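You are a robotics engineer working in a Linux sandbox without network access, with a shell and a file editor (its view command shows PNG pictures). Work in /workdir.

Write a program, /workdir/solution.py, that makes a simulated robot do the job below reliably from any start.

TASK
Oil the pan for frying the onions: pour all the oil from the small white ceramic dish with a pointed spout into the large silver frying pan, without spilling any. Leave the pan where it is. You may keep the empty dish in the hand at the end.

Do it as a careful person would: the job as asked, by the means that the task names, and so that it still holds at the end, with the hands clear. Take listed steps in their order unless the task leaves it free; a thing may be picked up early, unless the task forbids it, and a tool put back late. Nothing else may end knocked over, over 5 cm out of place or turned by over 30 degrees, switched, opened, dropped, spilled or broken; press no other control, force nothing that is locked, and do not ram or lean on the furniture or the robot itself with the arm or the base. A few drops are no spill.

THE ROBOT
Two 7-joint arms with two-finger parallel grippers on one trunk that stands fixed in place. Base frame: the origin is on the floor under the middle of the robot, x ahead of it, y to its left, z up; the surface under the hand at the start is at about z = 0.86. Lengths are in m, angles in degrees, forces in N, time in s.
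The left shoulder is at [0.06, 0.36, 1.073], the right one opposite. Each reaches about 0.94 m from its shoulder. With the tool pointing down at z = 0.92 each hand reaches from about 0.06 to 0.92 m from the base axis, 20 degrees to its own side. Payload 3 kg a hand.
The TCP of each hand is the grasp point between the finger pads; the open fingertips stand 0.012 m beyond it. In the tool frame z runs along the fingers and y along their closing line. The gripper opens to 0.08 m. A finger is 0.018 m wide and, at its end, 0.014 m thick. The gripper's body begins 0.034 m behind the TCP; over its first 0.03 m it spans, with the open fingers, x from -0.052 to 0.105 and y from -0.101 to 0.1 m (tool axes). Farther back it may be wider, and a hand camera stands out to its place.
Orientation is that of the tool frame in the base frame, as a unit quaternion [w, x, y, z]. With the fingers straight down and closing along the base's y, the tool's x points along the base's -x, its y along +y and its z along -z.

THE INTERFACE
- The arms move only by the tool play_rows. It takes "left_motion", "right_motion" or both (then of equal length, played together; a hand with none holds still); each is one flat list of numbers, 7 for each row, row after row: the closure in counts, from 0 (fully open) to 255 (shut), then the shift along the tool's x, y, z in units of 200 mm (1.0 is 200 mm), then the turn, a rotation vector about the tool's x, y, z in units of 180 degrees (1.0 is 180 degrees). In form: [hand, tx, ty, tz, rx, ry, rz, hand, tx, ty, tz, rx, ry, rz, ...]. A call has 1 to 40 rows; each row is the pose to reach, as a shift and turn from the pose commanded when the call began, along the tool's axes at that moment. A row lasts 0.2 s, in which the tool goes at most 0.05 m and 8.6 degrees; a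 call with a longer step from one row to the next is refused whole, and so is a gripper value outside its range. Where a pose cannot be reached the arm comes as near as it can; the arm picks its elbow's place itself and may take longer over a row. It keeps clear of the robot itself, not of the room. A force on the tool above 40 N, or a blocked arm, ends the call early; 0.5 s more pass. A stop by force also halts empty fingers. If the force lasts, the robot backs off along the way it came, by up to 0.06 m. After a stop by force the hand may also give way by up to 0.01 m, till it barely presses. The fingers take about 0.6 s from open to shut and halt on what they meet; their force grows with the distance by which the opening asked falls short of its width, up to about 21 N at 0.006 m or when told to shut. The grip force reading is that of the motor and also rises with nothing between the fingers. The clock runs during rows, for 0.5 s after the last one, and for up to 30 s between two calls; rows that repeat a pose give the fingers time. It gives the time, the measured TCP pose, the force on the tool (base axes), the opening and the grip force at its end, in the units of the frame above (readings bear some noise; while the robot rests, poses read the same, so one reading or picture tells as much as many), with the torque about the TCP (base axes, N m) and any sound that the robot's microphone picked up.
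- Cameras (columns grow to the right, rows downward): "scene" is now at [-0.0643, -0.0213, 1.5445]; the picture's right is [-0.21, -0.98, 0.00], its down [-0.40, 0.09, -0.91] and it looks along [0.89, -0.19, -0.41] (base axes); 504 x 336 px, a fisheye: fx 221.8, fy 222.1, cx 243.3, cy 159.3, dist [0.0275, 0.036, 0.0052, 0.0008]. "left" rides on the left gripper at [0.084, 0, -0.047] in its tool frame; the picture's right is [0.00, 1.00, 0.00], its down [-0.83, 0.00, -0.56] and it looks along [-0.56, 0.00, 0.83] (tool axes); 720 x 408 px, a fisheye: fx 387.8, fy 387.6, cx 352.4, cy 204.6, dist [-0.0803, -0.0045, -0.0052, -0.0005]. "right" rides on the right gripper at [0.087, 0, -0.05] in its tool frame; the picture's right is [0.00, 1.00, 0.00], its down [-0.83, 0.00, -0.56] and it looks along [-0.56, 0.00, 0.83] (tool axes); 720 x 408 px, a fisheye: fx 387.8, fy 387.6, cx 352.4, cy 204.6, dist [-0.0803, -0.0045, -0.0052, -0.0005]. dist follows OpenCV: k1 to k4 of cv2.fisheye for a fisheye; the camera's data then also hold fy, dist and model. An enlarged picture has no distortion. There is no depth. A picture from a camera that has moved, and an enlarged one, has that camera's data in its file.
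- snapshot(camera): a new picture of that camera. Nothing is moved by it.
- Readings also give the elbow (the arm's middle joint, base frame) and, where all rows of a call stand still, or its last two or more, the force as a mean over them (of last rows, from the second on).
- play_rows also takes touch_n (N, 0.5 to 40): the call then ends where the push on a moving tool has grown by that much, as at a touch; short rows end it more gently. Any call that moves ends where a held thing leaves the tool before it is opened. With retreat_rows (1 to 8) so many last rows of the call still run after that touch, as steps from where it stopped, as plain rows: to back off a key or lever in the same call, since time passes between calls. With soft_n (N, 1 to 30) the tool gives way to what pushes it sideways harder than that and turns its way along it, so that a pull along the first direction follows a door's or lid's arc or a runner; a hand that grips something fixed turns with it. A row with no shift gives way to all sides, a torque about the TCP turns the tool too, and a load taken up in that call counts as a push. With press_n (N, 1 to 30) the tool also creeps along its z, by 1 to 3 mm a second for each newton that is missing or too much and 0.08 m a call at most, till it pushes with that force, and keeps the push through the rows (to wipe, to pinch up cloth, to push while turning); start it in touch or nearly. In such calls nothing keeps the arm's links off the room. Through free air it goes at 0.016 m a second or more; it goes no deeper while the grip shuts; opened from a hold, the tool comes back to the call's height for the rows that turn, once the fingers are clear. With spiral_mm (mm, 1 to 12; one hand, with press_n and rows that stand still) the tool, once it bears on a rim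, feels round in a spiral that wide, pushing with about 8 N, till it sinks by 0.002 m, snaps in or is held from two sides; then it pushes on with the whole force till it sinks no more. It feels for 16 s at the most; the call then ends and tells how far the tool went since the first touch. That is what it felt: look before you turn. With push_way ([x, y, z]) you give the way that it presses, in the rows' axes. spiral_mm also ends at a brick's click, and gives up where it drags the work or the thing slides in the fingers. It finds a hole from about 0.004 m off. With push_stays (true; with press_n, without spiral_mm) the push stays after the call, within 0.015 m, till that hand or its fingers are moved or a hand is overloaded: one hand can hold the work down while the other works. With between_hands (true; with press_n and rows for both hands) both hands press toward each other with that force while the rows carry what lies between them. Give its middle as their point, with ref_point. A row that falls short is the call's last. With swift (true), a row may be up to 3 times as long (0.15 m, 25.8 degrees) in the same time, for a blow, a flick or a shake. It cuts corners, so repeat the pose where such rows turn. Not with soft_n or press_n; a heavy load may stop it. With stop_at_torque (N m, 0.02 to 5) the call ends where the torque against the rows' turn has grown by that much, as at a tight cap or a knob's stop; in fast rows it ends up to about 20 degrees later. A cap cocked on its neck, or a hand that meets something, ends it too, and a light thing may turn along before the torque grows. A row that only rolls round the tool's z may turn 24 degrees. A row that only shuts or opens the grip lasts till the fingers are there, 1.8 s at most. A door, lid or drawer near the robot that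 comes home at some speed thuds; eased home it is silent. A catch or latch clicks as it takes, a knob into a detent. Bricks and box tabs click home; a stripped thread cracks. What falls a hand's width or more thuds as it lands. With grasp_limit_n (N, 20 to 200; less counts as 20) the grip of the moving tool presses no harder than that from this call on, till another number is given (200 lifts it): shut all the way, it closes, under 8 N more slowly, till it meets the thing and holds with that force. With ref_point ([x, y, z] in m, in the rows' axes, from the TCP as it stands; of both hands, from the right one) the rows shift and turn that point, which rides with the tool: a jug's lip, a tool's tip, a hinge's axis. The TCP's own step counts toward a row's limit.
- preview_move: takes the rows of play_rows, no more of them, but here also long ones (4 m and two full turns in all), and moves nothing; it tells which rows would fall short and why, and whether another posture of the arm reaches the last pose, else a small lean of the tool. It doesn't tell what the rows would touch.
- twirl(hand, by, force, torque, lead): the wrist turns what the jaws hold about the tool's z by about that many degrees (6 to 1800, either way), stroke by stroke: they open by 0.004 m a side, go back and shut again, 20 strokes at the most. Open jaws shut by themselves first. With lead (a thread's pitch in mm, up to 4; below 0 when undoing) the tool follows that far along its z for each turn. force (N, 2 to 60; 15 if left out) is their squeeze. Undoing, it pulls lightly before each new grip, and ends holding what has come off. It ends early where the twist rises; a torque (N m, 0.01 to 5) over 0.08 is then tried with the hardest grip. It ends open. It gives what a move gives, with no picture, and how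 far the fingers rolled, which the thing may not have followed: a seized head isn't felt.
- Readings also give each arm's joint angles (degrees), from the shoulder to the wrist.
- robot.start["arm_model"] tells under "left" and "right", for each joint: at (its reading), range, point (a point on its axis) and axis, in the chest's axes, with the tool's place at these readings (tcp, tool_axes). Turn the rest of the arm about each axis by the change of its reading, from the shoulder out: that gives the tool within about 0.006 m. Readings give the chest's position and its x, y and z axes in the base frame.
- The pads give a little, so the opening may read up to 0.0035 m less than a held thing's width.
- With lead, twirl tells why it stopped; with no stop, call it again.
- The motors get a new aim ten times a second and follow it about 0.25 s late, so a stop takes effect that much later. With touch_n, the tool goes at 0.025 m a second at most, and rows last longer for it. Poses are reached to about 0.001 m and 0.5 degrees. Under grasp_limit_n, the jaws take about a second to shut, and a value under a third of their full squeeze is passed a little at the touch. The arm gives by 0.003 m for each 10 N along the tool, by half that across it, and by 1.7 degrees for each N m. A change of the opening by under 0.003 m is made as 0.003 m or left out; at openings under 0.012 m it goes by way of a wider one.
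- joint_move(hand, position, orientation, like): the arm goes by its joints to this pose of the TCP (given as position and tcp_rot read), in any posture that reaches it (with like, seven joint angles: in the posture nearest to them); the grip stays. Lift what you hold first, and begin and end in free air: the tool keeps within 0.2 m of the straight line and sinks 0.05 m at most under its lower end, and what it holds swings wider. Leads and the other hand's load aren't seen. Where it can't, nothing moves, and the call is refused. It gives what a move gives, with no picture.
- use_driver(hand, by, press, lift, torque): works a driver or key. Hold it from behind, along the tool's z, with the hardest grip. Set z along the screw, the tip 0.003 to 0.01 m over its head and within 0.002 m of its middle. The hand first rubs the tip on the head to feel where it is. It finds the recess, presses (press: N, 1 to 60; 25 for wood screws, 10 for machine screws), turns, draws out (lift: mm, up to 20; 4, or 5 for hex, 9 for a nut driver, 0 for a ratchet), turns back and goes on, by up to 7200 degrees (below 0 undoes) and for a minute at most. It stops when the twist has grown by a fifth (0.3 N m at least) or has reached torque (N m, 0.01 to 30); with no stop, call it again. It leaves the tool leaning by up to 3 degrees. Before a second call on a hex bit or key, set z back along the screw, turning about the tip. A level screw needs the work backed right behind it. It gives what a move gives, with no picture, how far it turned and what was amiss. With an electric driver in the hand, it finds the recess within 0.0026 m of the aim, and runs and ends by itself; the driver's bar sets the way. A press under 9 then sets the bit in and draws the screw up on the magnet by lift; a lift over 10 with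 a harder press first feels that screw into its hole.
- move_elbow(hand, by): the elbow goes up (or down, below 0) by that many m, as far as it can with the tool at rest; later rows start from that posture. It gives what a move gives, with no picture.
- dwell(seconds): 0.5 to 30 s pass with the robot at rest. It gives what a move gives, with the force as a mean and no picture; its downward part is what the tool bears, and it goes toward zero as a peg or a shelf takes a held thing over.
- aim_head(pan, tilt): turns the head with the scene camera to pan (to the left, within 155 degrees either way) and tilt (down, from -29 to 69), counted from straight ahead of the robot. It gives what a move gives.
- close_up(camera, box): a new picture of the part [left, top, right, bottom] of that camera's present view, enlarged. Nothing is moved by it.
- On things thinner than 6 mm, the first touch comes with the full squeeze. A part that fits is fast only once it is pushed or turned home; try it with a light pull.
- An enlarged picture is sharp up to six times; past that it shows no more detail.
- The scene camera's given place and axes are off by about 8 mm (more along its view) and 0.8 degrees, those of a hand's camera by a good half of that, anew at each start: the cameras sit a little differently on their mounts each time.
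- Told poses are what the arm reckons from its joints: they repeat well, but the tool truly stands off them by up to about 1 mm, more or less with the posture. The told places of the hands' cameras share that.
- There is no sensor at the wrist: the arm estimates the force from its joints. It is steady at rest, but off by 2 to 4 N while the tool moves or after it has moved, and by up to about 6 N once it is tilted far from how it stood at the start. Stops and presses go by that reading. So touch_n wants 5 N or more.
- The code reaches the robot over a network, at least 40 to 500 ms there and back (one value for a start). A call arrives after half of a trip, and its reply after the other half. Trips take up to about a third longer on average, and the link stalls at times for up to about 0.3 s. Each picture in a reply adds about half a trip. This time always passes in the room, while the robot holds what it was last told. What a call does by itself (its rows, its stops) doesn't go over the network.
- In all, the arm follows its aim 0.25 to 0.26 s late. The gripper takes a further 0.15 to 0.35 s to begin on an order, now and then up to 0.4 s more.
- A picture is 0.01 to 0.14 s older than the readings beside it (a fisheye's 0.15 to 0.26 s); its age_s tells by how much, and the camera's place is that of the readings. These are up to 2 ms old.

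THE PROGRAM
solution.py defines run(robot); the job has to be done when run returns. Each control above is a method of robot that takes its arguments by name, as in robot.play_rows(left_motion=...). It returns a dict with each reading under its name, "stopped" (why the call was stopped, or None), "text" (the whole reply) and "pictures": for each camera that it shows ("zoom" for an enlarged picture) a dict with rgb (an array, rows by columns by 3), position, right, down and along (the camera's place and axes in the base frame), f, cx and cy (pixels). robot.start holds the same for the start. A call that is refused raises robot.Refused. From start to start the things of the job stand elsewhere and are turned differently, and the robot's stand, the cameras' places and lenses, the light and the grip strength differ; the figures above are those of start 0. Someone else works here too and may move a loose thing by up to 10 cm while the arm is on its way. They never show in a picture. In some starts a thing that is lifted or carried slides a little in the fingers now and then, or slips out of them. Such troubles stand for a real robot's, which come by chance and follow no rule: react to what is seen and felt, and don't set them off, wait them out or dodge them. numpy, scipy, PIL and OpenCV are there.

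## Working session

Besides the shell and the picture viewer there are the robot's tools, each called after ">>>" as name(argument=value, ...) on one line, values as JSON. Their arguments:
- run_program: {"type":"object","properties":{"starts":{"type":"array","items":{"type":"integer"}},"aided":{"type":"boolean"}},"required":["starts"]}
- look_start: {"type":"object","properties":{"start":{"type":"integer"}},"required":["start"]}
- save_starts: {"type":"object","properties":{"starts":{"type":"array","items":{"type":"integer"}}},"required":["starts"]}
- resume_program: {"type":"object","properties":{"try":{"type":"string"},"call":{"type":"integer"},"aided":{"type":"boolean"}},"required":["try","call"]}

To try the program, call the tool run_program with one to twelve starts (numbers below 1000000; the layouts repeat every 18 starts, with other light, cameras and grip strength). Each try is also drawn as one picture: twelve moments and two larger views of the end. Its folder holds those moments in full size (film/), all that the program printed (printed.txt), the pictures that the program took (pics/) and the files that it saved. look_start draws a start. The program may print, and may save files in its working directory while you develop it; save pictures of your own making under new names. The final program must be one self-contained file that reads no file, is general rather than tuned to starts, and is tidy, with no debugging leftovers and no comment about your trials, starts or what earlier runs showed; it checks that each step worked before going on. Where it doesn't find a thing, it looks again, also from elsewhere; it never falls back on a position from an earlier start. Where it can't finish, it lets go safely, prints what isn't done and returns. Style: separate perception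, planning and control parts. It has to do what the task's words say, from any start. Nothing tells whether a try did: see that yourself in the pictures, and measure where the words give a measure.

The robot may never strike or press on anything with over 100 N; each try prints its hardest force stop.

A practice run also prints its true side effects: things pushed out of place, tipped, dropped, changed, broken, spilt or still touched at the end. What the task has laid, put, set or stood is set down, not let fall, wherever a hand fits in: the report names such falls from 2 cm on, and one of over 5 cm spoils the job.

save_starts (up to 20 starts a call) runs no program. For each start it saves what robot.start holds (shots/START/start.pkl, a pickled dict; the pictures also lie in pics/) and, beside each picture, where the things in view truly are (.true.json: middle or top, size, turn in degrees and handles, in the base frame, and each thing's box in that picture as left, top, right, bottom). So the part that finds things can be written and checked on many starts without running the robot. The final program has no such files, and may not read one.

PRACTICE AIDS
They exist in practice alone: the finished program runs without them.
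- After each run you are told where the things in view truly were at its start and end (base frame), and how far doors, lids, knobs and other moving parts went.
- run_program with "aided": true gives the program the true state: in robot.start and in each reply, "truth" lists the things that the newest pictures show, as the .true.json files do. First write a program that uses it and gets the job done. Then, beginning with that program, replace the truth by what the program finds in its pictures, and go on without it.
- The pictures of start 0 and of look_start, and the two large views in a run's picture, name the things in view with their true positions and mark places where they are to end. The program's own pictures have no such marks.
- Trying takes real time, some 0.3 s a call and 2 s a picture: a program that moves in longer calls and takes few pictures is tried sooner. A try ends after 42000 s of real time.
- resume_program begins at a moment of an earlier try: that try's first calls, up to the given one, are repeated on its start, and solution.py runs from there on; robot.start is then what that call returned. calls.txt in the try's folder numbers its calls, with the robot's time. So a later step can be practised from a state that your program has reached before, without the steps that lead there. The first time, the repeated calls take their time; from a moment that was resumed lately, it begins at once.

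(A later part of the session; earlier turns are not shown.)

View /workdir/pics/m_left0.png

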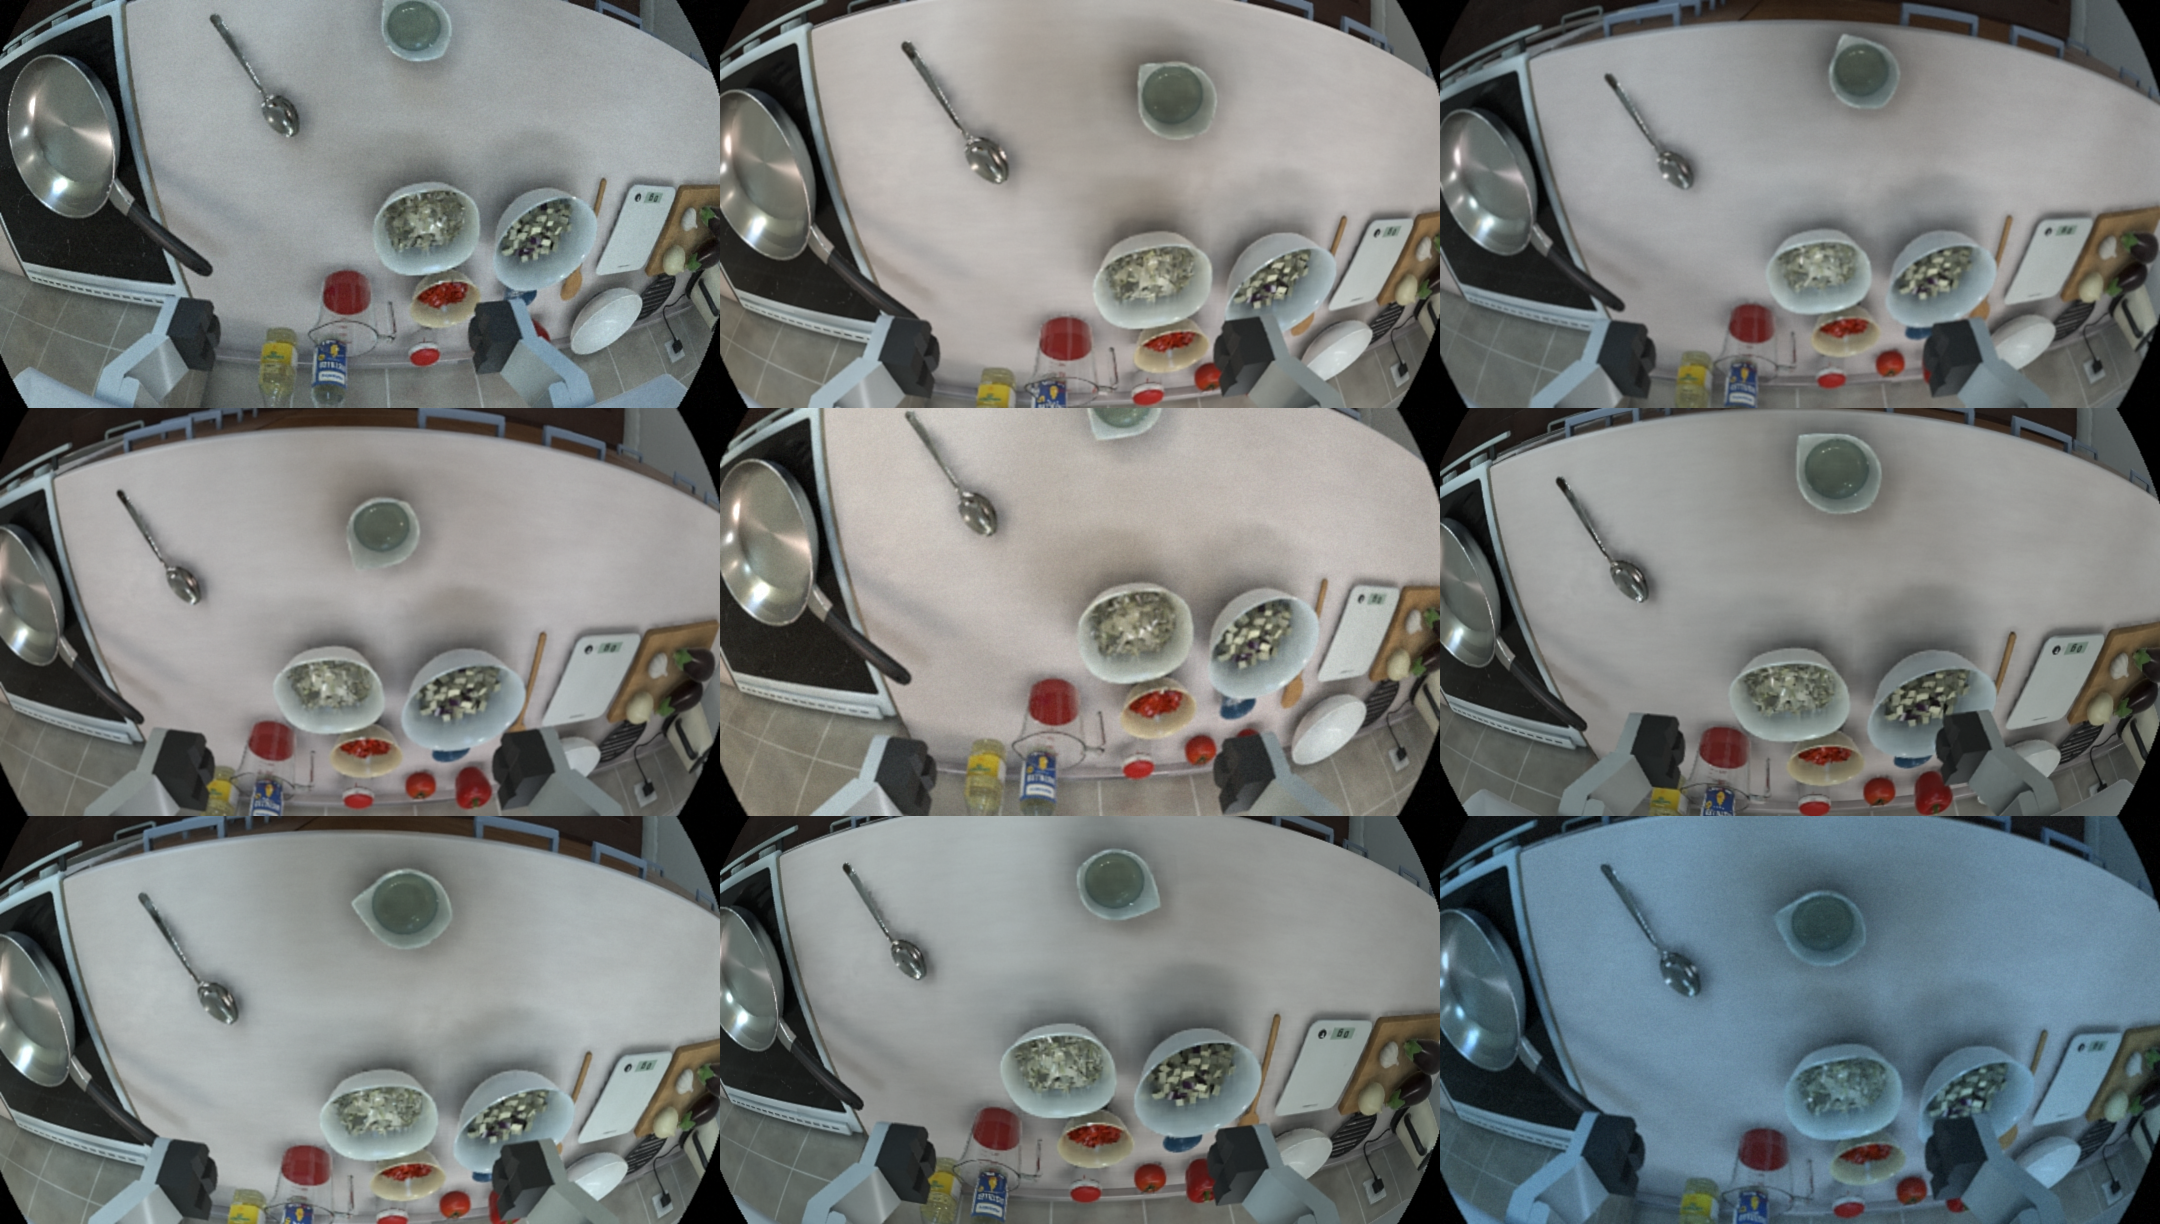

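```bash
mkdir -p /workdir/dev; cd /workdir; cat > dev/base.py <<'E'
import numpy as np, pickle
from scipy.spatial.transform import Rotation as Rot, Slerp

def quat_R(q): return Rot.from_quat([q[1],q[2],q[3],q[0]]).as_matrix()
def R_quat(R):
    x,y,z,w=Rot.from_matrix(R).as_quat(); return [w,x,y,z]
def rot(axis,deg):
    a=np.array(axis,float); return Rot.from_rotvec(a/np.linalg.norm(a)*np.radians(deg)).as_matrix()
DOWN=np.diag([-1.,1.,-1.])
CAM_P=np.array([0.084,0,-0.047]); CAM_Z=np.array([-0.5621,0,0.8271])
class Bot:
    def __init__(s,robot):
        s.r=robot; s.last=robot.start; s.grip={'left':0,'right':0}; s.log=[]
    def pose(s,h): return np.array(s.last[h+'_position']),quat_R(s.last[h+'_tcp_rot'])
    def path(s,h,poses,grip=None,**kw):
        if grip is not None: s.grip[h]=grip
        for i in range(0,len(poses),40):
            p0,R0=s.pose(h); rows=[]
            for p,R in poses[i:i+40]:
                rows+=[s.grip[h],*(R0.T@(p-p0)/0.2),*(Rot.from_matrix(R0.T@R).as_rotvec()/np.pi)]
            s.last=s.r.play_rows(**{h+'_motion':[float(v) for v in rows]},**kw)
            if s.last['stopped']: print('stopped',s.last['stopped']); break
        return s.last
    def line(s,h,p,R,step=0.04,turn=7.,hold=0,**kw):
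        p0,R0=s.pose(h); p=np.array(p,float)
        rv=Rot.from_matrix(R0.T@R).as_rotvec()
        n=max(1,int(np.ceil(max(np.linalg.norm(p-p0)/step,np.degrees(np.linalg.norm(rv))/turn))))
        poses=[(p0+(p-p0)*t,R0@Rot.from_rotvec(rv*t).as_matrix()) for t in np.arange(1,n+1)/n]
        return s.path(h,poses+[poses[-1]]*hold,**kw)
    def keep(s,name,rep):
        pickle.dump(rep,open(name+'.pkl','wb'))
E
cat > dev/ex1.py <<'E'
def run(robot):
    b=Bot(robot)
    d=[t for t in robot.start['truth']['things'] if t['name']=='oil dish'][0] if isinstance(robot.start['truth'],dict) else [t for t in robot.start['truth'] if t['name']=='oil dish'][0]
    print(d)
    yaw=d['yaw']; s=np.array([np.cos(np.radians(yaw)),np.sin(np.radians(yaw)),0])
    c=np.array(d['centre'])-0.009*s
    r=b.line('right',[0.35,-0.42,1.25],DOWN); print(r['text']); print({k:type(v) for k,v in r.items()}, r['pictures'].keys())
    i=0
    for az,pitch,dist in [(0,-34.2,0.2),(0,0,0.2),(-45,0,0.2),(45,0,0.2),(45,25,0.22),(45,45,0.25),(-45,25,0.22),(-45,45,0.25)]:
        R=rot([0,0,1],az)@rot([0,1,0],-pitch)@DOWN
        if pitch>40: tgt=c+[0,0,0.07]
        else: tgt=c
        p=tgt-R@CAM_Z*dist-R@CAM_P
        r=b.line('left',p,R,hold=2)
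        print(az,pitch,p,r['left_position'],r['left_joint angles'])
        r=robot.snapshot(camera='left'); b.keep(f'v{i}',r)
        box=[252,105,452,305] if pitch<40 else [252,0,452,200]
        r=robot.close_up(camera='left',box=box); b.keep(f'z{i}',r); i+=1
    print(r['text'])
    b.line('left',[0.4,0.3,1.2],DOWN)
E
cat dev/base.py dev/ex1.py > solution.py
```

```text
(no output)
```

>>> run_program(starts=[0], aided=true)

```text
start 0: the program ran to its end; ended at 24 s after 26 calls; force stops 0; side effects: none; picture: runs/002_start0/film.png
truly, at the start (base frame, m): oil dish middle [0.463, 0.31, 0.88], turned -135.0 degrees; frying pan middle [0.639, -0.157, 0.905], turned 50.0 degrees; tablespoon middle [0.527, 0.116, 0.869], turned 31.0 degrees; hood filter flap middle [0.684, -0.382, 1.551], turned to 0.2 degrees (shut 0.0, open 80.0)
truly, at the end (base frame, m): oil dish middle [0.463, 0.31, 0.88], turned -135.0 degrees; frying pan middle [0.639, -0.157, 0.905], turned 50.0 degrees; hood light button middle [0.503, -0.498, 1.607], slid to -0.0 (shut 0.0, open 0.004); tablespoon middle [0.527, 0.116, 0.869], turned 31.0 degrees; hood fan button middle [0.503, -0.6, 1.607], slid to -0.0 (shut 0.0, open 0.004); front left ring knob middle [0.382, -0.388, 0.811], turned to 270.0 degrees (shut 270.0, open 0.0); back left ring knob middle [0.382, -0.46, 0.811], turned to 270.0 degrees (shut 270.0, open 0.0)
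truly, parts that move: hood filter flap turns from 0 (shut) to 80 (open) degrees: 0.2 at the start, 0.2 to 0.2 on the way, 0.2 at the end; hood light button slides from 0 (shut) to 4 (open) mm: -0 at the start, -0 to -0 on the way, -0 at the end; hood fan button slides from 0 (shut) to 4 (open) mm: -0 at the start, -0 to -0 on the way, -0 at the end; front left ring knob turns from 270 (shut) to 0 (open) degrees: 270 at the start, 270 to 270 on the way, 270 at the end; back left ring knob turns from 270 (shut) to 0 (open) degrees: 270 at the start, 270 to 270 on the way, 270 at the end; top narrow drawer slides from 0 (shut) to 380 (open) mm: 0 at the start, 0 to 0 on the way, 0 at the end; oven temperature knob turns from 0 (shut) to 250 (open) degrees: 0 at the start, 0 to 0 on the way, 0 at the end
4, -1.8]
left_torque: [-0.29, -0.07, -0.06]
left_grip_width: 0.0799
left_finger_force: 0.1
left_joint angles: [6.5, -17.5, 7.4, 108.1, 2.2, 89.4, 13.5]
left_elbow: [0.042, 0.3509, 1.3991]
right_position: [0.3496, -0.4196, 1.25]
right_tcp_rot: [0.0, 0.0, 1.0, 0.002]
right_wrist_force: [0.7, 2.0, -0.3]
right_torque: [-0.18, 0.11, 0.06]
right_grip_width: 0.0799
right_finger_force: 0.0
right_joint angles: [7.5, -47.5, -11.6, 132.4, -8.4, 94.4, -1.1]
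right_elbow: [-0.1151, -0.3998, 1.346]
right joints allow a turn about the tool's z of: [210.0, -280.0]
chest position: [0.0001, 0.0002, 1.073]
chest axes: [[1.0, -0.0001, -0.0001], [0.0001, 1.0, -0.0002], [0.0001, 0.0002, 1.0]]
head pan, tilt: [-12.1, 24.3]
{'stopped': <class 'NoneType'>, 'text': <class 'str'>, 't': <class 'float'>, 'left_position': <class 'list'>, 'left_tcp_rot': <class 'list'>, 'left_wrist_force': <class 'list'>, 'left_torque': <class 'list'>, 'left_grip_width': <class 'float'>, 'left_finger_force': <class 'float'>, 'left_joint angles': <class 'list'>, 'left_elbow': <class 'list'>, 'right_position': <class 'list'>, 'right_tcp_rot': <class 'list'>, 'right_wrist_force': <class 'list'>, 'right_torque': <class 'list'>, 'right_grip_width': <class 'float'>, 'right_finger_force': <class 'float'>, 'right_joint angles': <class 'list'>, 'right_elbow': <class 'list'>, "right joints allow a turn about the tool's z of": <class 'list'>, 'chest position': <class 'list'>, 'chest axes': <class 'list'>, 'head pan, tilt': <class 'list'>, 'truth': <class 'list'>, 'pictures': <class 'dict'>} dict_keys([])
0 -34.2 [0.51242024 0.31636396 0.99391729] [0.5125, 0.3163, 0.9938] [2.6, 10.0, 2.1, 115.3, 2.0, 88.6, 3.9]
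0 0 [0.44094396 0.31636396 0.99842   ] [0.4403, 0.3163, 0.999] [3.4, -23.2, 3.2, 154.2, 2.0, 49.2, 5.3]
-45 0 [0.44926799 0.33645994 0.99842   ] [0.4492, 0.3358, 0.9979] [9.3, -21.9, -5.9, 153.2, -2.9, 48.6, -39.4]
45 0 [0.44926799 0.29626799 0.99842   ] [0.4493, 0.2966, 0.9989] [-2.4, -21.4, 11.7, 152.2, 5.9, 49.0, 49.5]
45 25 [0.40361478 0.25061478 0.98555523] [0.4041, 0.2503, 0.9851] [-5.4, -34.5, 33.9, 165.8, -9.3, 35.3, 77.4]
45 45 [0.36121396 0.20821396 1.02300878] [0.361, 0.2083, 1.0229] [-0.8, -49.5, 49.8, 166.6, -12.8, 45.3, 92.4]
-45 25 [0.40361478 0.38211314 0.98555523] [0.3745, 0.2607, 1.0118] [64.1, -59.1, -38.4, 173.7, -79.8, 65.1, 95.4]
-45 45 [0.36121396 0.42451396 1.02300878] [0.3745, 0.2612, 1.0119] [64.1, -59.0, -38.3, 173.6, -79.7, 65.2, 95.5]
3.04 times; it has an f, cx and cy of its own
```

```bash
cd /workdir; ls runs/002_start0 runs/002_start0/pics; cat runs/002_start0/calls.txt | cut -c1-150 | head -8; python3 - <<E
import pickle,glob
from PIL import Image
ims=[]
for i in range(6):
    f=glob.glob(f'runs/002_start0/**/z{i}.pkl',recursive=True)[0]
    r=pickle.load(open(f,'rb')); p=r['pictures']['zoom']; print({k:(v if k!='rgb' else v.shape) for k,v in p.items()})
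    ims.append(Image.fromarray(p['rgb']))
w,h=ims[0].size
im=Image.new('RGB',(w*3,h*2))
for i,x in enumerate(ims): im.paste(x,((i%3)*w,(i//3)*h))
im.save('pics/z.png')
E
```

```text
runs/002_start0:
calls.txt
film
film.png
pics
printed.txt
solution.py
v0.pkl
v1.pkl
v2.pkl
v3.pkl
v4.pkl
v5.pkl
v6.pkl
v7.pkl
z0.pkl
z1.pkl
z2.pkl
z3.pkl
z4.pkl
z5.pkl
z6.pkl
z7.pkl

runs/002_start0/pics:
000_left.json
000_left.png
000_right.json
000_right.png
000_scene.json
000_scene.png
003_left.json
003_left.png
004_zoom.json
004_zoom.png
007_left.json
007_left.png
008_zoom.json
008_zoom.png
010_left.json
010_left.png
011_zoom.json
011_zoom.png
014_left.json
014_left.png
015_zoom.json
015_zoom.png
018_left.json
018_left.png
019_zoom.json
019_zoom.png
021_left.json
021_left.png
022_zoom.json
022_zoom.png
024_left.json
024_left.png
025_zoom.json
025_zoom.png
028_left.json
028_left.png
029_zoom.json
029_zoom.png
1 2.2 s play_rows
2 4.8 s play_rows
3 4.9 s snapshot
4 5.1 s close_up
5 7.2 s play_rows
6 7.3 s snapshot
7 7.4 s close_up
8 9.9 s play_rows
{'position': array([0.4694, 0.3153, 1.0797]), 'right': array([0.0012, 1.    , 0.0043]), 'down': array([ 1.    , -0.0012,  0.0026]), 'along': array([ 0.0026,  0.0043, -1.    ]), 'f': 1316.6, 'cx': 361.4, 'cy': 358.1, 'age_s': 0.225, 'rgb': (720, 720, 3)}
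{'position': array([0.3572, 0.3155, 1.0461]), 'right': array([-0.0073,  1.    , -0.0031]), 'down': array([0.8293, 0.0078, 0.5588]), 'along': array([ 0.5588,  0.0016, -0.8293]), 'f': 1316.6, 'cx': 361.4, 'cy': 358.1, 'age_s': 0.216, 'rgb': (720, 720, 3)}
{'position': array([0.3907, 0.3945, 1.0445]), 'right': array([ 0.7074,  0.7068, -0.    ]), 'down': array([ 0.5842, -0.5847,  0.563 ]), 'along': array([ 0.3979, -0.3983, -0.8265]), 'f': 1316.6, 'cx': 361.4, 'cy': 358.1, 'age_s': 0.227, 'rgb': (720, 720, 3)}
{'position': array([0.3905, 0.2373, 1.046 ]), 'right': array([-7.065e-01,  7.077e-01, -5.000e-04]), 'down': array([0.5868, 0.5861, 0.5586]), 'along': array([ 0.3957,  0.3944, -0.8294]), 'f': 1316.6, 'cx': 361.4, 'cy': 358.1, 'age_s': 0.2, 'rgb': (720, 720, 3)}
{'position': array([0.3371, 0.1822, 0.9918]), 'right': array([-7.108e-01,  7.034e-01,  4.000e-04]), 'down': array([0.3568, 0.36  , 0.862 ]), 'along': array([ 0.6062,  0.6128, -0.5069]), 'f': 1316.6, 'cx': 361.4, 'cy': 358.1, 'age_s': 0.201, 'rgb': (720, 720, 3)}
{'position': array([0.2965, 0.1429, 0.9971]), 'right': array([-0.7089,  0.7053, -0.002 ]), 'down': array([0.1317, 0.1349, 0.982 ]), 'along': array([ 0.693 ,  0.6959, -0.1885]), 'f': 1178.9, 'cx': 361.2, 'cy': 734.1, 'age_s': 0.226, 'rgb': (720, 720, 3)}
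```

View /workdir/pics/z.png

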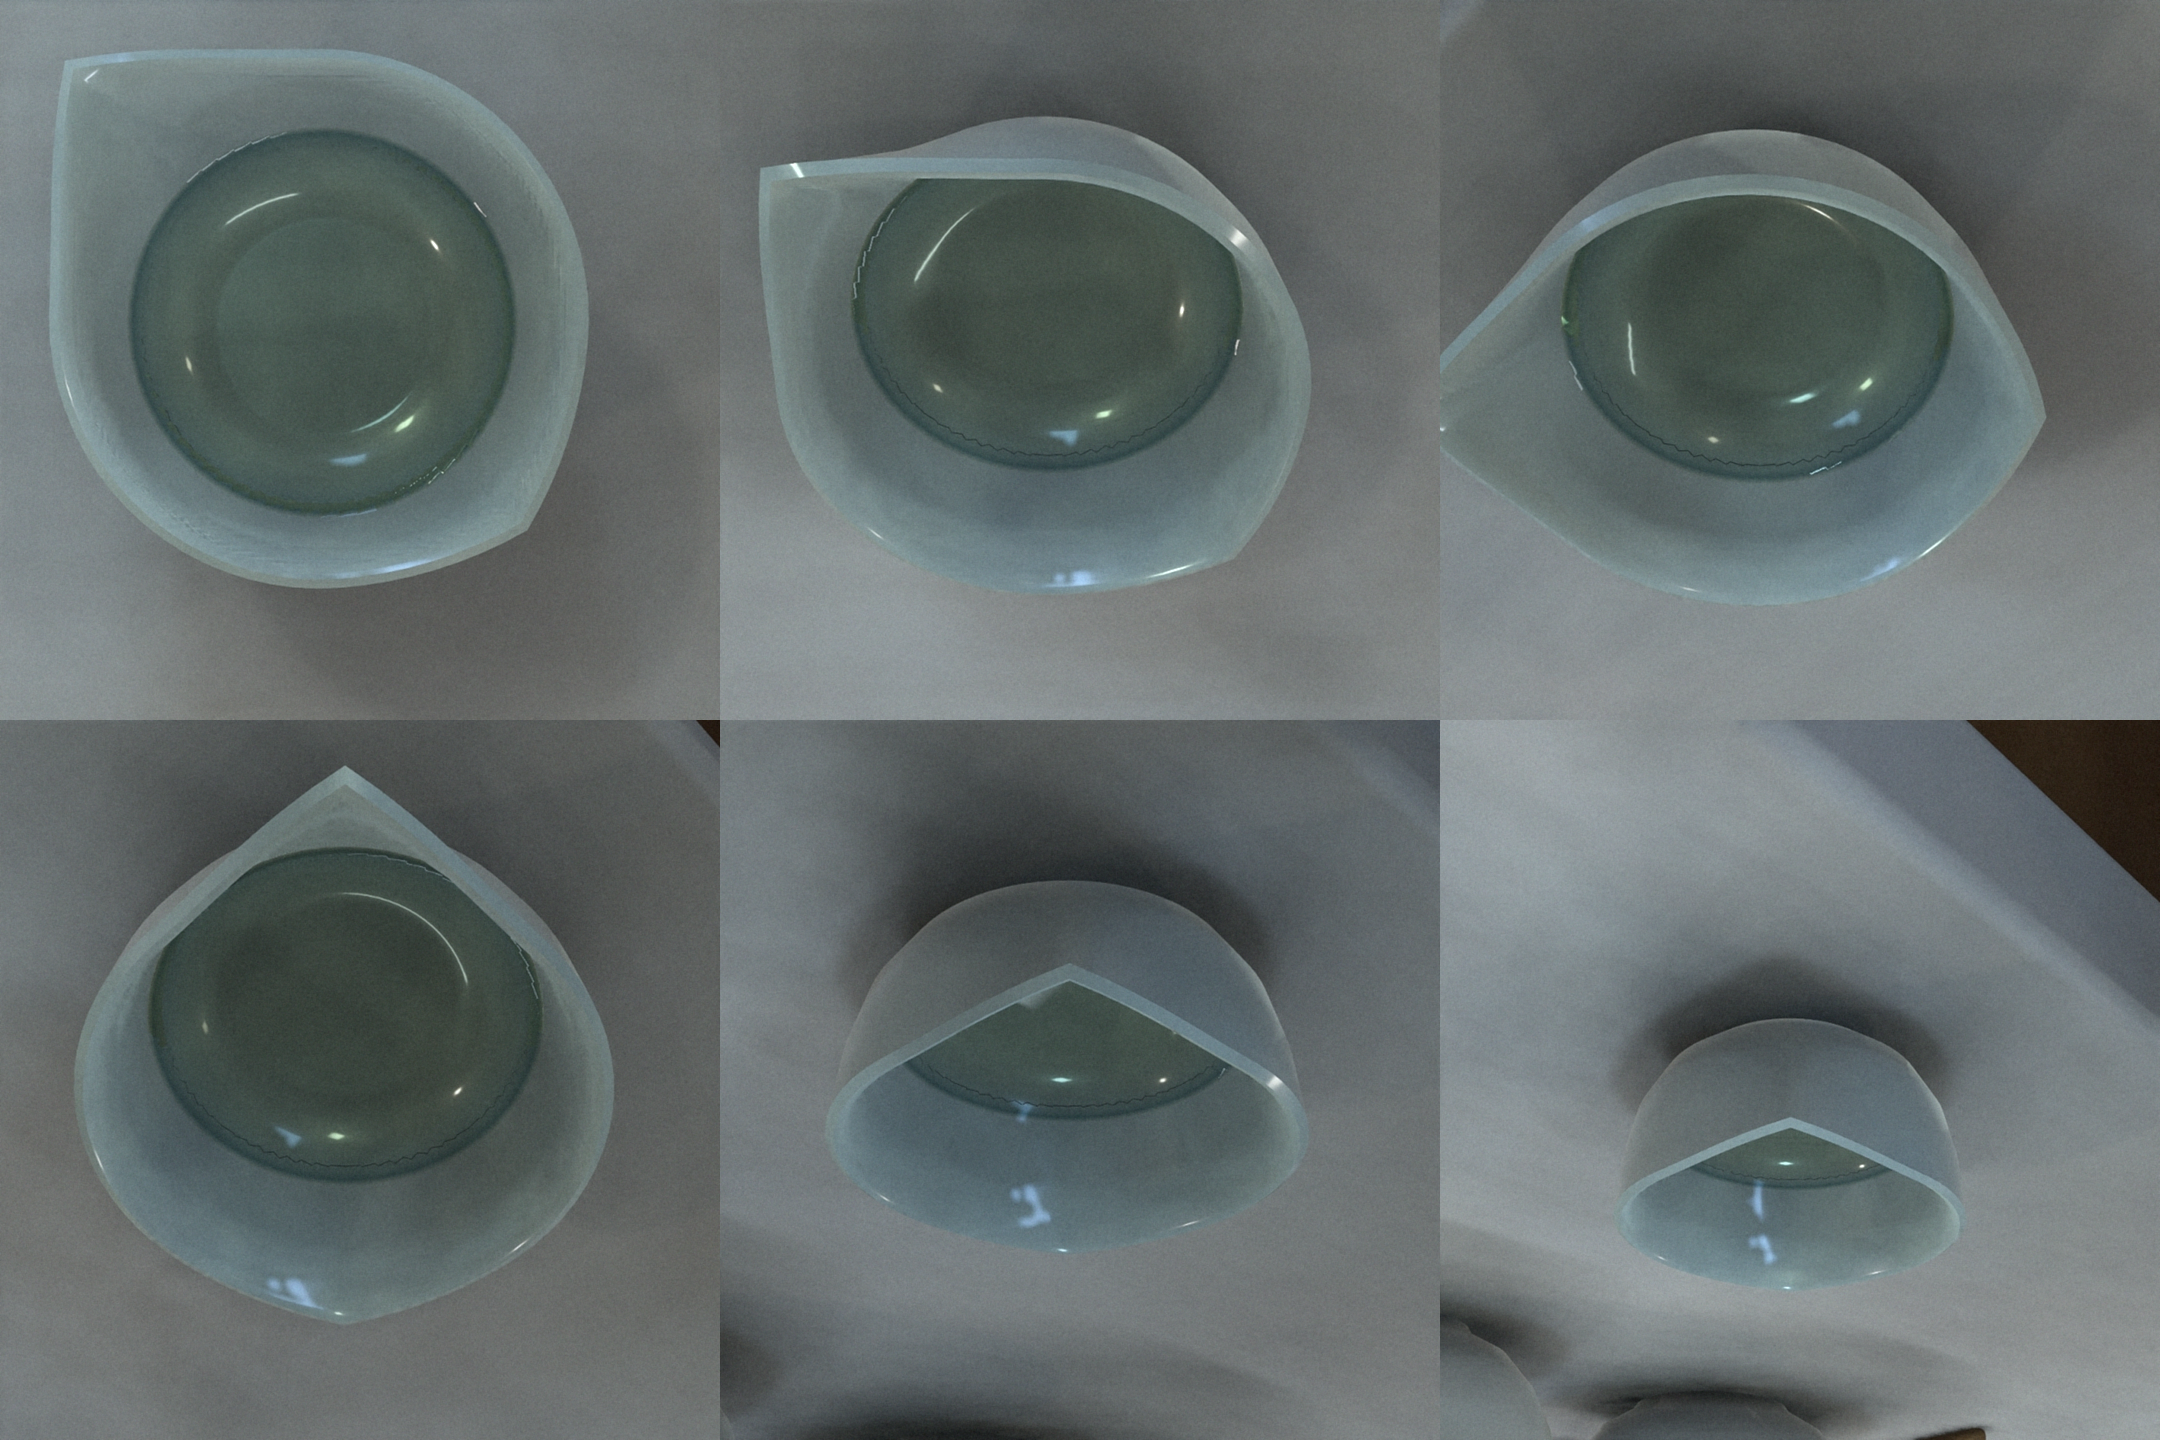

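View /workdir/runs/002_start0/film.png

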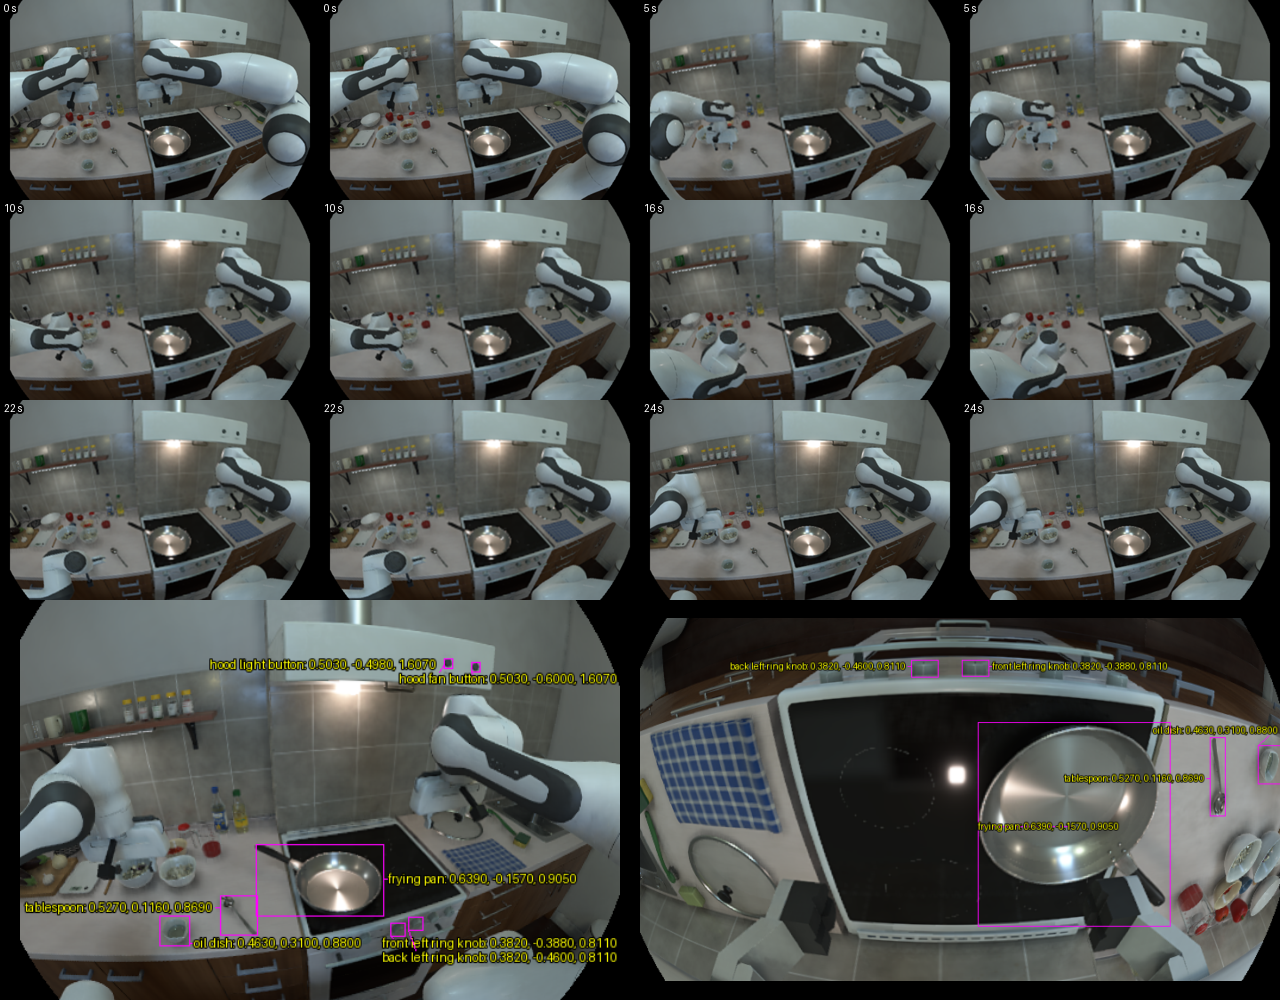

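```bash
cd /workdir; cat > dev/cam.py <<'E'
import numpy as np, pickle, cv2
def cam_R(p): return np.array([p['right'],p['down'],p['along']],float)
def project(p,P):
    q=(np.asarray(P,float)-p['position'])@cam_R(p).T
    x,y,z=q[...,0],q[...,1],q[...,2]
    fy=p.get('fy',p['f'])
    if p.get('model')=='fisheye':
        r=np.hypot(x,y); t=np.arctan2(r,z); k=p['dist']; t2=t*t
        s=t*(1+t2*(k[0]+t2*(k[1]+t2*(k[2]+t2*k[3]))))/np.maximum(r,1e-9)
    else: s=1/z
    return np.stack([p['cx']+p['f']*x*s,p['cy']+fy*y*s],-1)
def rays(p,uv):
    uv=np.asarray(uv,float); a=(uv[...,0]-p['cx'])/p['f']; b=(uv[...,1]-p['cy'])/p.get('fy',p['f'])
    if p.get('model')=='fisheye':
        td=np.hypot(a,b); t=td.copy(); k=p['dist']
        for _ in range(20):
            t2=t*t; t=td/(1+t2*(k[0]+t2*(k[1]+t2*(k[2]+t2*k[3]))))
        s=np.sin(t)/np.maximum(td,1e-9); d=np.stack([a*s,b*s,np.cos(t)],-1)
    else:
        d=np.stack([a,b,np.ones_like(a)],-1); d/=np.linalg.norm(d,axis=-1,keepdims=True)
    return d@cam_R(p)
def on_plane(p,uv,z):
    d=rays(p,uv); return p['position']+d*((z-p['position'][2])/d[...,2])[...,None]
def tri(obs):
    A=np.zeros((3,3));b=np.zeros(3)
    for p,uv in obs:
        d=rays(p,uv); M=np.eye(3)-np.outer(d,d); A+=M; b+=M@p['position']
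    return np.linalg.solve(A,b)
E
cat > dev/geo.py <<'E'
import sys; sys.path.insert(0,'dev')
from cam import *
Z=[pickle.load(open(f'runs/002_start0/z{i}.pkl','rb'))['pictures']['zoom'] for i in range(6)]
tip=[(0,(66,62)),(1,(41,169)),(3,(345,46)),(4,(350,244)),(5,(351,397))]
back=[(0,(527,530)),(1,(516,560)),(2,(606,418)),(3,(345,605)),(4,(346,532)),(5,(347,570))]
for o in (tip,back):
    P=tri([(Z[i],uv) for i,uv in o]); print(P,[np.round(project(Z[i],P)-uv,1) for i,uv in o])
E
python3 dev/geo.py
```

```text
[0.43002888 0.27528711 0.89980152] [array([-3.9,  4.4]), array([-7.1, 13. ]), array([ 8. , -1.8]), array([ 6.4, 10.1]), array([  3.9, -11.9])]
[0.4944288  0.33885023 0.8987369 ] [array([0.1, 6.4]), array([-3.7,  7.5]), array([-0.9, 19.4]), array([6.8, 0.7]), array([6.1, 4.4]), array([  6.5, -13.9])]
```

```bash
cd /workdir; cat > dev/geo2.py <<'E'
import sys; sys.path.insert(0,'dev')
from cam import *
from scipy.optimize import least_squares
from scipy.spatial.transform import Rotation as Rot
from scipy import ndimage as ndi
Z=[pickle.load(open(f'runs/002_start0/z{i}.pkl','rb'))['pictures']['zoom'] for i in range(6)]
tip=[(0,(65,61)),(1,(41,169)),(3,(345,45)),(4,(350,243)),(5,(351,397))]
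back=[(0,(527,530)),(1,(516,560)),(2,(606,418)),(3,(345,605)),(4,(346,532)),(5,(347,570))]
def adj(p,x):
    q=dict(p); C=cam_R(p); q['position']=p['position']+C.T@x[:3]; C=Rot.from_rotvec(x[3:6]).as_matrix()@C
    q['right'],q['down'],q['along']=C; return q
def res(x):
    r=[project(adj(Z[i],x),x[6:9])-uv for i,uv in tip]+[project(adj(Z[i],x),x[9:12])-uv for i,uv in back]
    return np.r_[np.ravel(r),x[:3]/0.004,x[3:6]/0.008]
s=least_squares(res,np.r_[np.zeros(6),.43,.275,.9,.494,.339,.9]); x=s.x
print(x.round(4),s.fun.round(1)); print(np.linalg.norm(x[6:9]-x[9:12]),(x[6:9]+x[9:12])/2)
A=[adj(p,x) for p in Z]; pickle.dump((A,x),open('dev/adj.pkl','wb'))
# rectified top view in dish axes
mid=(x[6:9]+x[9:12])/2; sd=(x[6:9]-x[9:12]); sd[2]=0; sd/=np.linalg.norm(sd); n=np.cross([0,0,1],sd)
g=np.arange(-600,600)*1e-4
P=mid+g[None,:,None]*sd+g[:,None,None]*n
ims=[]
for i in (0,1,3):
    uv=project(A[i],P).astype('f4'); ims.append(cv2.remap(A[i]['rgb'],uv[...,0],uv[...,1],cv2.INTER_LINEAR))
gray=ndi.gaussian_filter(ims[0].astype(float).mean(2),2)
c=np.array([600-75,600]); out=[]
for a in range(0,181,5):
    rr=[]
    for sg in (1,-1):
        d=np.array([np.cos(np.radians(a)),sg*np.sin(np.radians(a))]); r=np.arange(380,600,1.)
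        pts=c+r[:,None]*d; v=ndi.map_coordinates(gray,[pts[:,1],pts[:,0]],order=1,mode='nearest'); rr.append(r[np.argmin(np.gradient(v))]/10)
    print(a,rr)
im=np.hstack(ims[:2]); im=np.clip(im*1.4,0,255).astype('u1')
for k in range(0,2400,100): cv2.line(im,(k,0),(k,1200),(255,255,0),1)
for k in range(0,1200,100): cv2.line(im,(0,k),(2400,k),(255,255,0),1)
cv2.imwrite('pics/t.png',cv2.resize(im,None,fx=.6,fy=.6,interpolation=cv2.INTER_AREA)[...,::-1])
E
python3 dev/geo2.py
```

```text
[ 0.003   0.0026 -0.0146 -0.0033  0.0029 -0.0072  0.4277  0.2754  0.9002
  0.4974  0.3429  0.8999] [ 1.7  0.  -1.5  0.3  0.5 -0.1  0.5  0.2 -1.4 -0.3  1.2  0.1 -2.6 -0.5
  0.6 -0.3 -0.2  0.   0.3  1.1  0.7 -0.6  0.7  0.6 -3.7 -0.4  0.4 -0.9]
0.09708698434029138 [0.46254364 0.30913841 0.90005765]
0 [np.float64(52.5), np.float64(52.5)]
5 [np.float64(53.5), np.float64(53.1)]
10 [np.float64(59.9), np.float64(59.6)]
15 [np.float64(57.1), np.float64(56.4)]
20 [np.float64(54.5), np.float64(53.9)]
25 [np.float64(52.6), np.float64(52.1)]
30 [np.float64(51.1), np.float64(50.7)]
35 [np.float64(50.1), np.float64(49.8)]
40 [np.float64(49.5), np.float64(49.2)]
45 [np.float64(49.2), np.float64(49.1)]
50 [np.float64(49.4), np.float64(49.3)]
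55 [np.float64(49.9), np.float64(49.9)]
60 [np.float64(50.9), np.float64(50.9)]
65 [np.float64(52.2), np.float64(52.4)]
70 [np.float64(54.1), np.float64(54.4)]
75 [np.float64(56.6), np.float64(56.9)]
80 [np.float64(59.8), np.float64(59.9)]
85 [np.float64(40.1), np.float64(39.9)]
90 [np.float64(39.8), np.float64(39.6)]
95 [np.float64(39.5), np.float64(39.3)]
100 [np.float64(39.3), np.float64(39.1)]
105 [np.float64(39.0), np.float64(38.8)]
110 [np.float64(38.8), np.float64(38.6)]
115 [np.float64(38.5), np.float64(38.3)]
120 [np.float64(59.3), np.float64(58.9)]
125 [np.float64(58.1), np.float64(57.8)]
130 [np.float64(57.4), np.float64(57.2)]
135 [np.float64(57.2), np.float64(57.0)]
140 [np.float64(57.4), np.float64(57.3)]
145 [np.float64(58.0), np.float64(58.0)]
150 [np.float64(59.1), np.float64(59.1)]
155 [np.float64(38.0), np.float64(38.0)]
160 [np.float64(38.2), np.float64(38.0)]
165 [np.float64(38.7), np.float64(38.6)]
170 [np.float64(39.3), np.float64(39.2)]
175 [np.float64(40.0), np.float64(39.9)]
180 [np.float64(40.8), np.float64(40.8)]
```

View /workdir/pics/t.png

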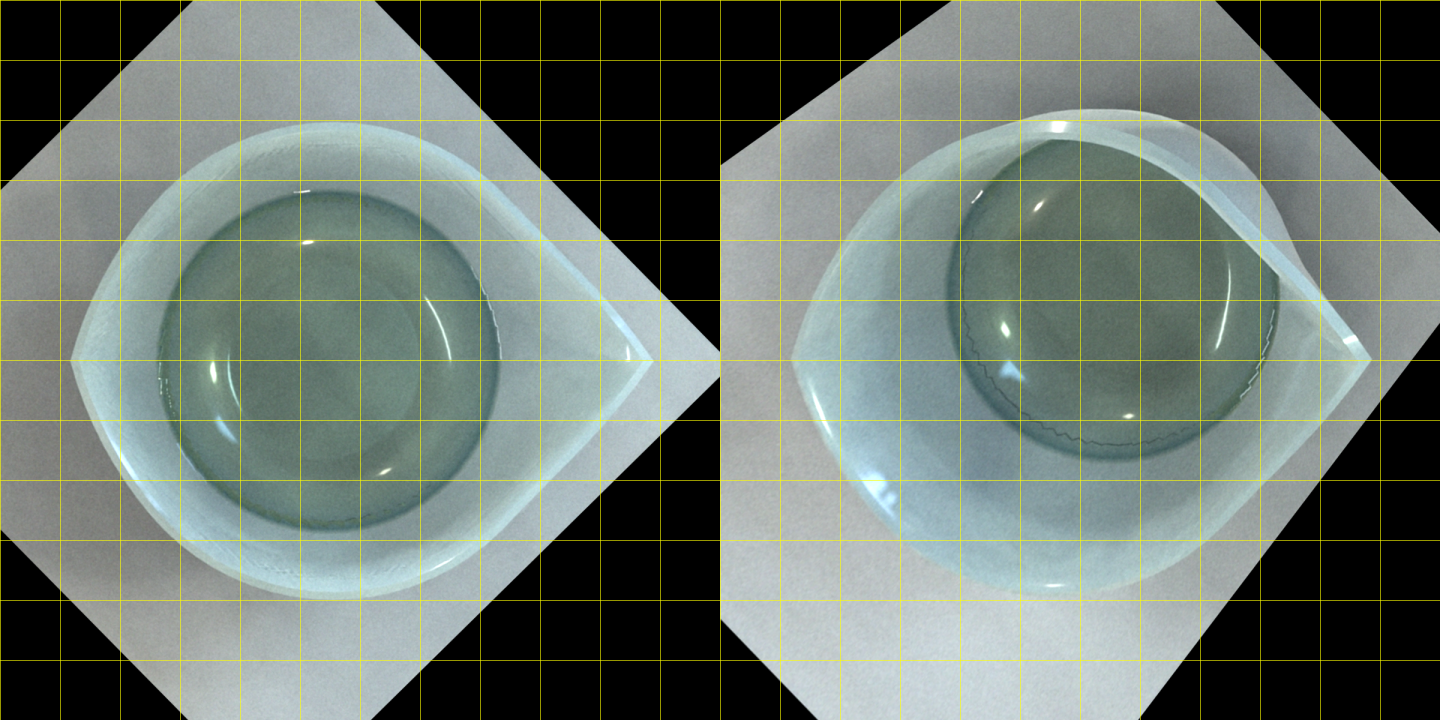

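```bash
cd /workdir; cat > dev/geo3.py <<'E'
import sys; sys.path.insert(0,'dev')
from cam import *
from scipy import ndimage as ndi
A,x=pickle.load(open('dev/adj.pkl','rb'))
mid=(x[6:9]+x[9:12])/2; sd=(x[6:9]-x[9:12]); sd[2]=0; sd/=np.linalg.norm(sd); n=np.cross([0,0,1],sd)
c=mid-0.0048*sd; c[2]=0.86
# silhouette points clicked on the outer wall (view, px)
sil={4:[(112,375),(125,320),(145,270),(185,215),(240,180),(300,164),(350,160),(420,167),(480,195),(530,245),(560,300),(580,370)],
     5:[(182,470),(193,420),(205,380),(235,335),(290,307),(350,298),(410,306),(460,335),(500,385),(515,440)],
     1:[(330,117),(400,127),(450,155)],2:[(320,129),(240,142),(400,142)]}
zs=np.arange(0,0.0405,0.002)
best=np.full(len(zs),1.)
for i,pts in sil.items():
    for uv in pts:
        r=[np.linalg.norm((on_plane(A[i],np.array(uv,float),0.86+z)-c)[:2]) for z in zs]
        best=np.minimum(best,r)
for z,r in zip(zs,best): print(round(z*1000),round(r*1000,1))
oil={0:[(130,320),(322,127),(517,322),(322,516)],1:[(132,310),(330,471),(523,305)],2:[(122,320),(318,480),(513,315)],3:[(148,290),(345,462),(543,290)],4:[(347,399)],5:[(347,467)]}
for z in np.arange(0.01,0.03,0.002):
    r=np.array([np.linalg.norm((on_plane(A[i],np.array(uv,float),0.86+z)-c)[:2]) for i,p in oil.items() for uv in p]); print('oil',round(z,3),r.mean().round(4),r.std().round(4))
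im=np.hstack([A[4]['rgb'],A[5]['rgb']]); im=np.clip(im*1.4,0,255).astype('u1')
for k,i in enumerate((4,5)):
    for uv in sil[i]: cv2.circle(im,(uv[0]+720*k,uv[1]),2,(255,0,0),-1)
cv2.imwrite('pics/t.png',im[100:620,:,::-1])
E
python3 dev/geo3.py
```

```text
0 20.0
2 23.2
4 26.1
6 28.5
8 30.7
10 32.6
12 33.0
14 33.5
16 34.3
18 35.5
20 35.6
22 35.5
24 35.9
26 36.8
28 38.1
30 38.6
32 37.8
34 37.7
36 38.1
38 39.0
40 40.5
oil 0.01 0.0355 0.0041
oil 0.012 0.0344 0.0028
oil 0.014 0.0333 0.0015
oil 0.016 0.0322 0.0003
oil 0.018 0.0312 0.0011
oil 0.02 0.0302 0.0024
oil 0.022 0.0292 0.0038
oil 0.024 0.0282 0.0051
oil 0.026 0.0272 0.0065
oil 0.028 0.0263 0.0079
```

View /workdir/pics/t.png

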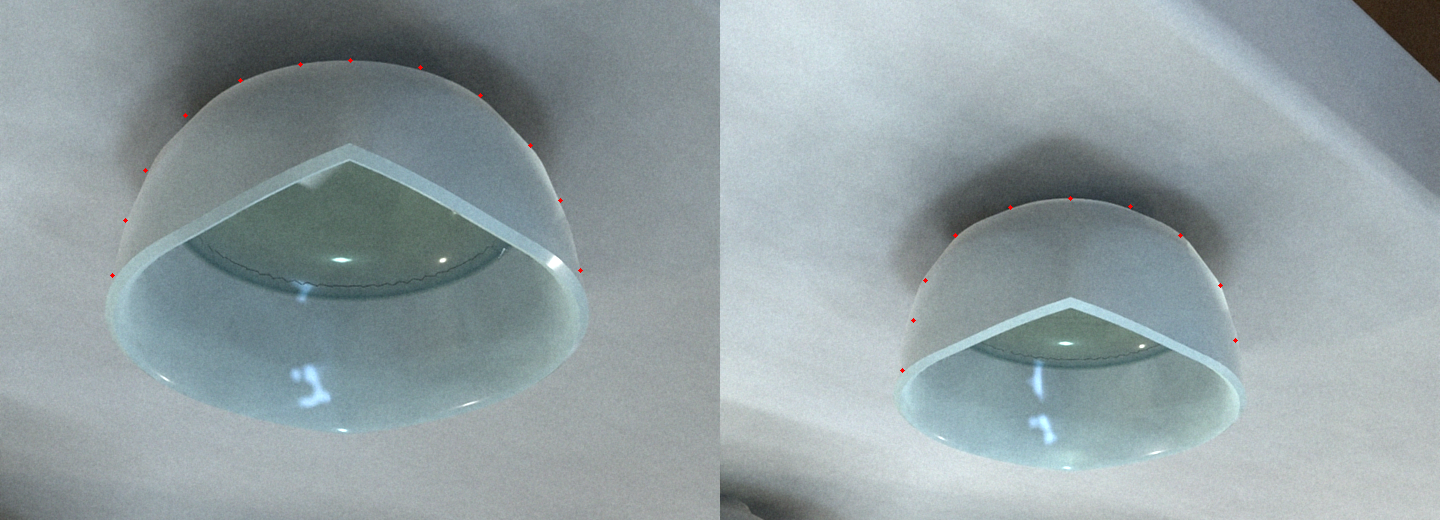

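```bash
cd /workdir; cat > dev/kin.py <<'E'
import numpy as np, pickle
from scipy.spatial.transform import Rotation as Rot
def rot(axis,deg):
    a=np.array(axis,float); a=a/np.linalg.norm(a); t=np.radians(deg)
    K=np.array([[0,-a[2],a[1]],[a[2],0,-a[0]],[-a[1],a[0],0]]); return np.eye(3)+np.sin(t)*K+(1-np.cos(t))*K@K
def logR(R):
    v=np.array([R[2,1]-R[1,2],R[0,2]-R[2,0],R[1,0]-R[0,1]])/2; s=np.linalg.norm(v); c=(np.trace(R)-1)/2
    if s<1e-6 and c<0: return Rot.from_matrix(R).as_rotvec()
    return v*(np.arctan2(s,c)/s if s>1e-9 else 1)
class Kin:
    def __init__(s,start,h):
        m=start['arm_model'][h]; c=np.array(start['chest position'])
        s.q0=np.array(m['at']); s.lim=np.array(m['range']); s.P=np.array(m['point'])+c; s.A=np.array(m['axis']); s.tcp=np.array(m['tcp'])+c; s.R=np.array(m['tool_axes']).T
    def fk(s,q):
        R=np.eye(3); t=np.zeros(3); P=[];A=[]
        for i in range(7):
            P.append(R@s.P[i]+t); A.append(R@s.A[i]); Q=rot(s.A[i],q[i]-s.q0[i]); t=t+R@(s.P[i]-Q@s.P[i]); R=R@Q
        return R@s.tcp+t,R@s.R,np.array(P),np.array(A)
    def ik(s,q,p,R,it=8,bias=0.):
        q=np.array(q,float)
        for _ in range(it):
            p0,R0,P,A=s.fk(q); e=np.r_[p-p0,0.2*logR(R@R0.T)]
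            if np.linalg.norm(e)<3e-4: break
            J=np.vstack([np.cross(A,p0-P).T,0.2*A.T]); free=np.ones(7)
            for _ in range(3):
                Jf=J*free; dq=np.degrees(Jf.T@np.linalg.solve(Jf@Jf.T+1e-4*np.eye(6),e))
                bad=((q+dq<s.lim[:,0])|(q+dq>s.lim[:,1]))&(free>0)
                if not bad.any(): break
                free[bad]=0
            q=np.clip(q+dq*min(1,15/max(np.abs(dq).max(),1e-9)),s.lim[:,0],s.lim[:,1])
        p0,R0,P,A=s.fk(q)
        return q,np.linalg.norm(np.r_[p-p0,0.2*logR(R@R0.T)]),P
E
cat > dev/k1.py <<'E'
import sys; sys.path.insert(0,'dev')
from kin import *
from base import quat_R
st=pickle.load(open('shots/0/start.pkl','rb')); k=Kin(st,'left'); q=k.q0; p0,R0,_,_=k.fk(q)
for i in range(6):
    r=pickle.load(open(f'runs/002_start0/v{i}.pkl','rb')); p=np.array(r['left_position']); R=quat_R(r['left_tcp_rot'])
    rv=logR(R0.T@R)
    for t in np.linspace(0,1,20)[1:]: q,e,P=k.ik(q,p0+(p-p0)*t,R0@Rot.from_rotvec(rv*t).as_matrix())
    print(q.round(1),r['left_joint angles'],round(e,4),(k.fk(r['left_joint angles'])[0]-p).round(4)); p0,R0=p,R; q=np.array(r['left_joint angles'])
E
python3 dev/k1.py
```

```text
Traceback (most recent call last):
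  File "/workdir/dev/k1.py", line 6, in <module>
    r=pickle.load(open(f'runs/002_start0/v{i}.pkl','rb')); p=np.array(r['left_position']); R=quat_R(r['left_tcp_rot'])
                                                                      ~^^^^^^^^^^^^^^^^^
KeyError: 'left_position'
```

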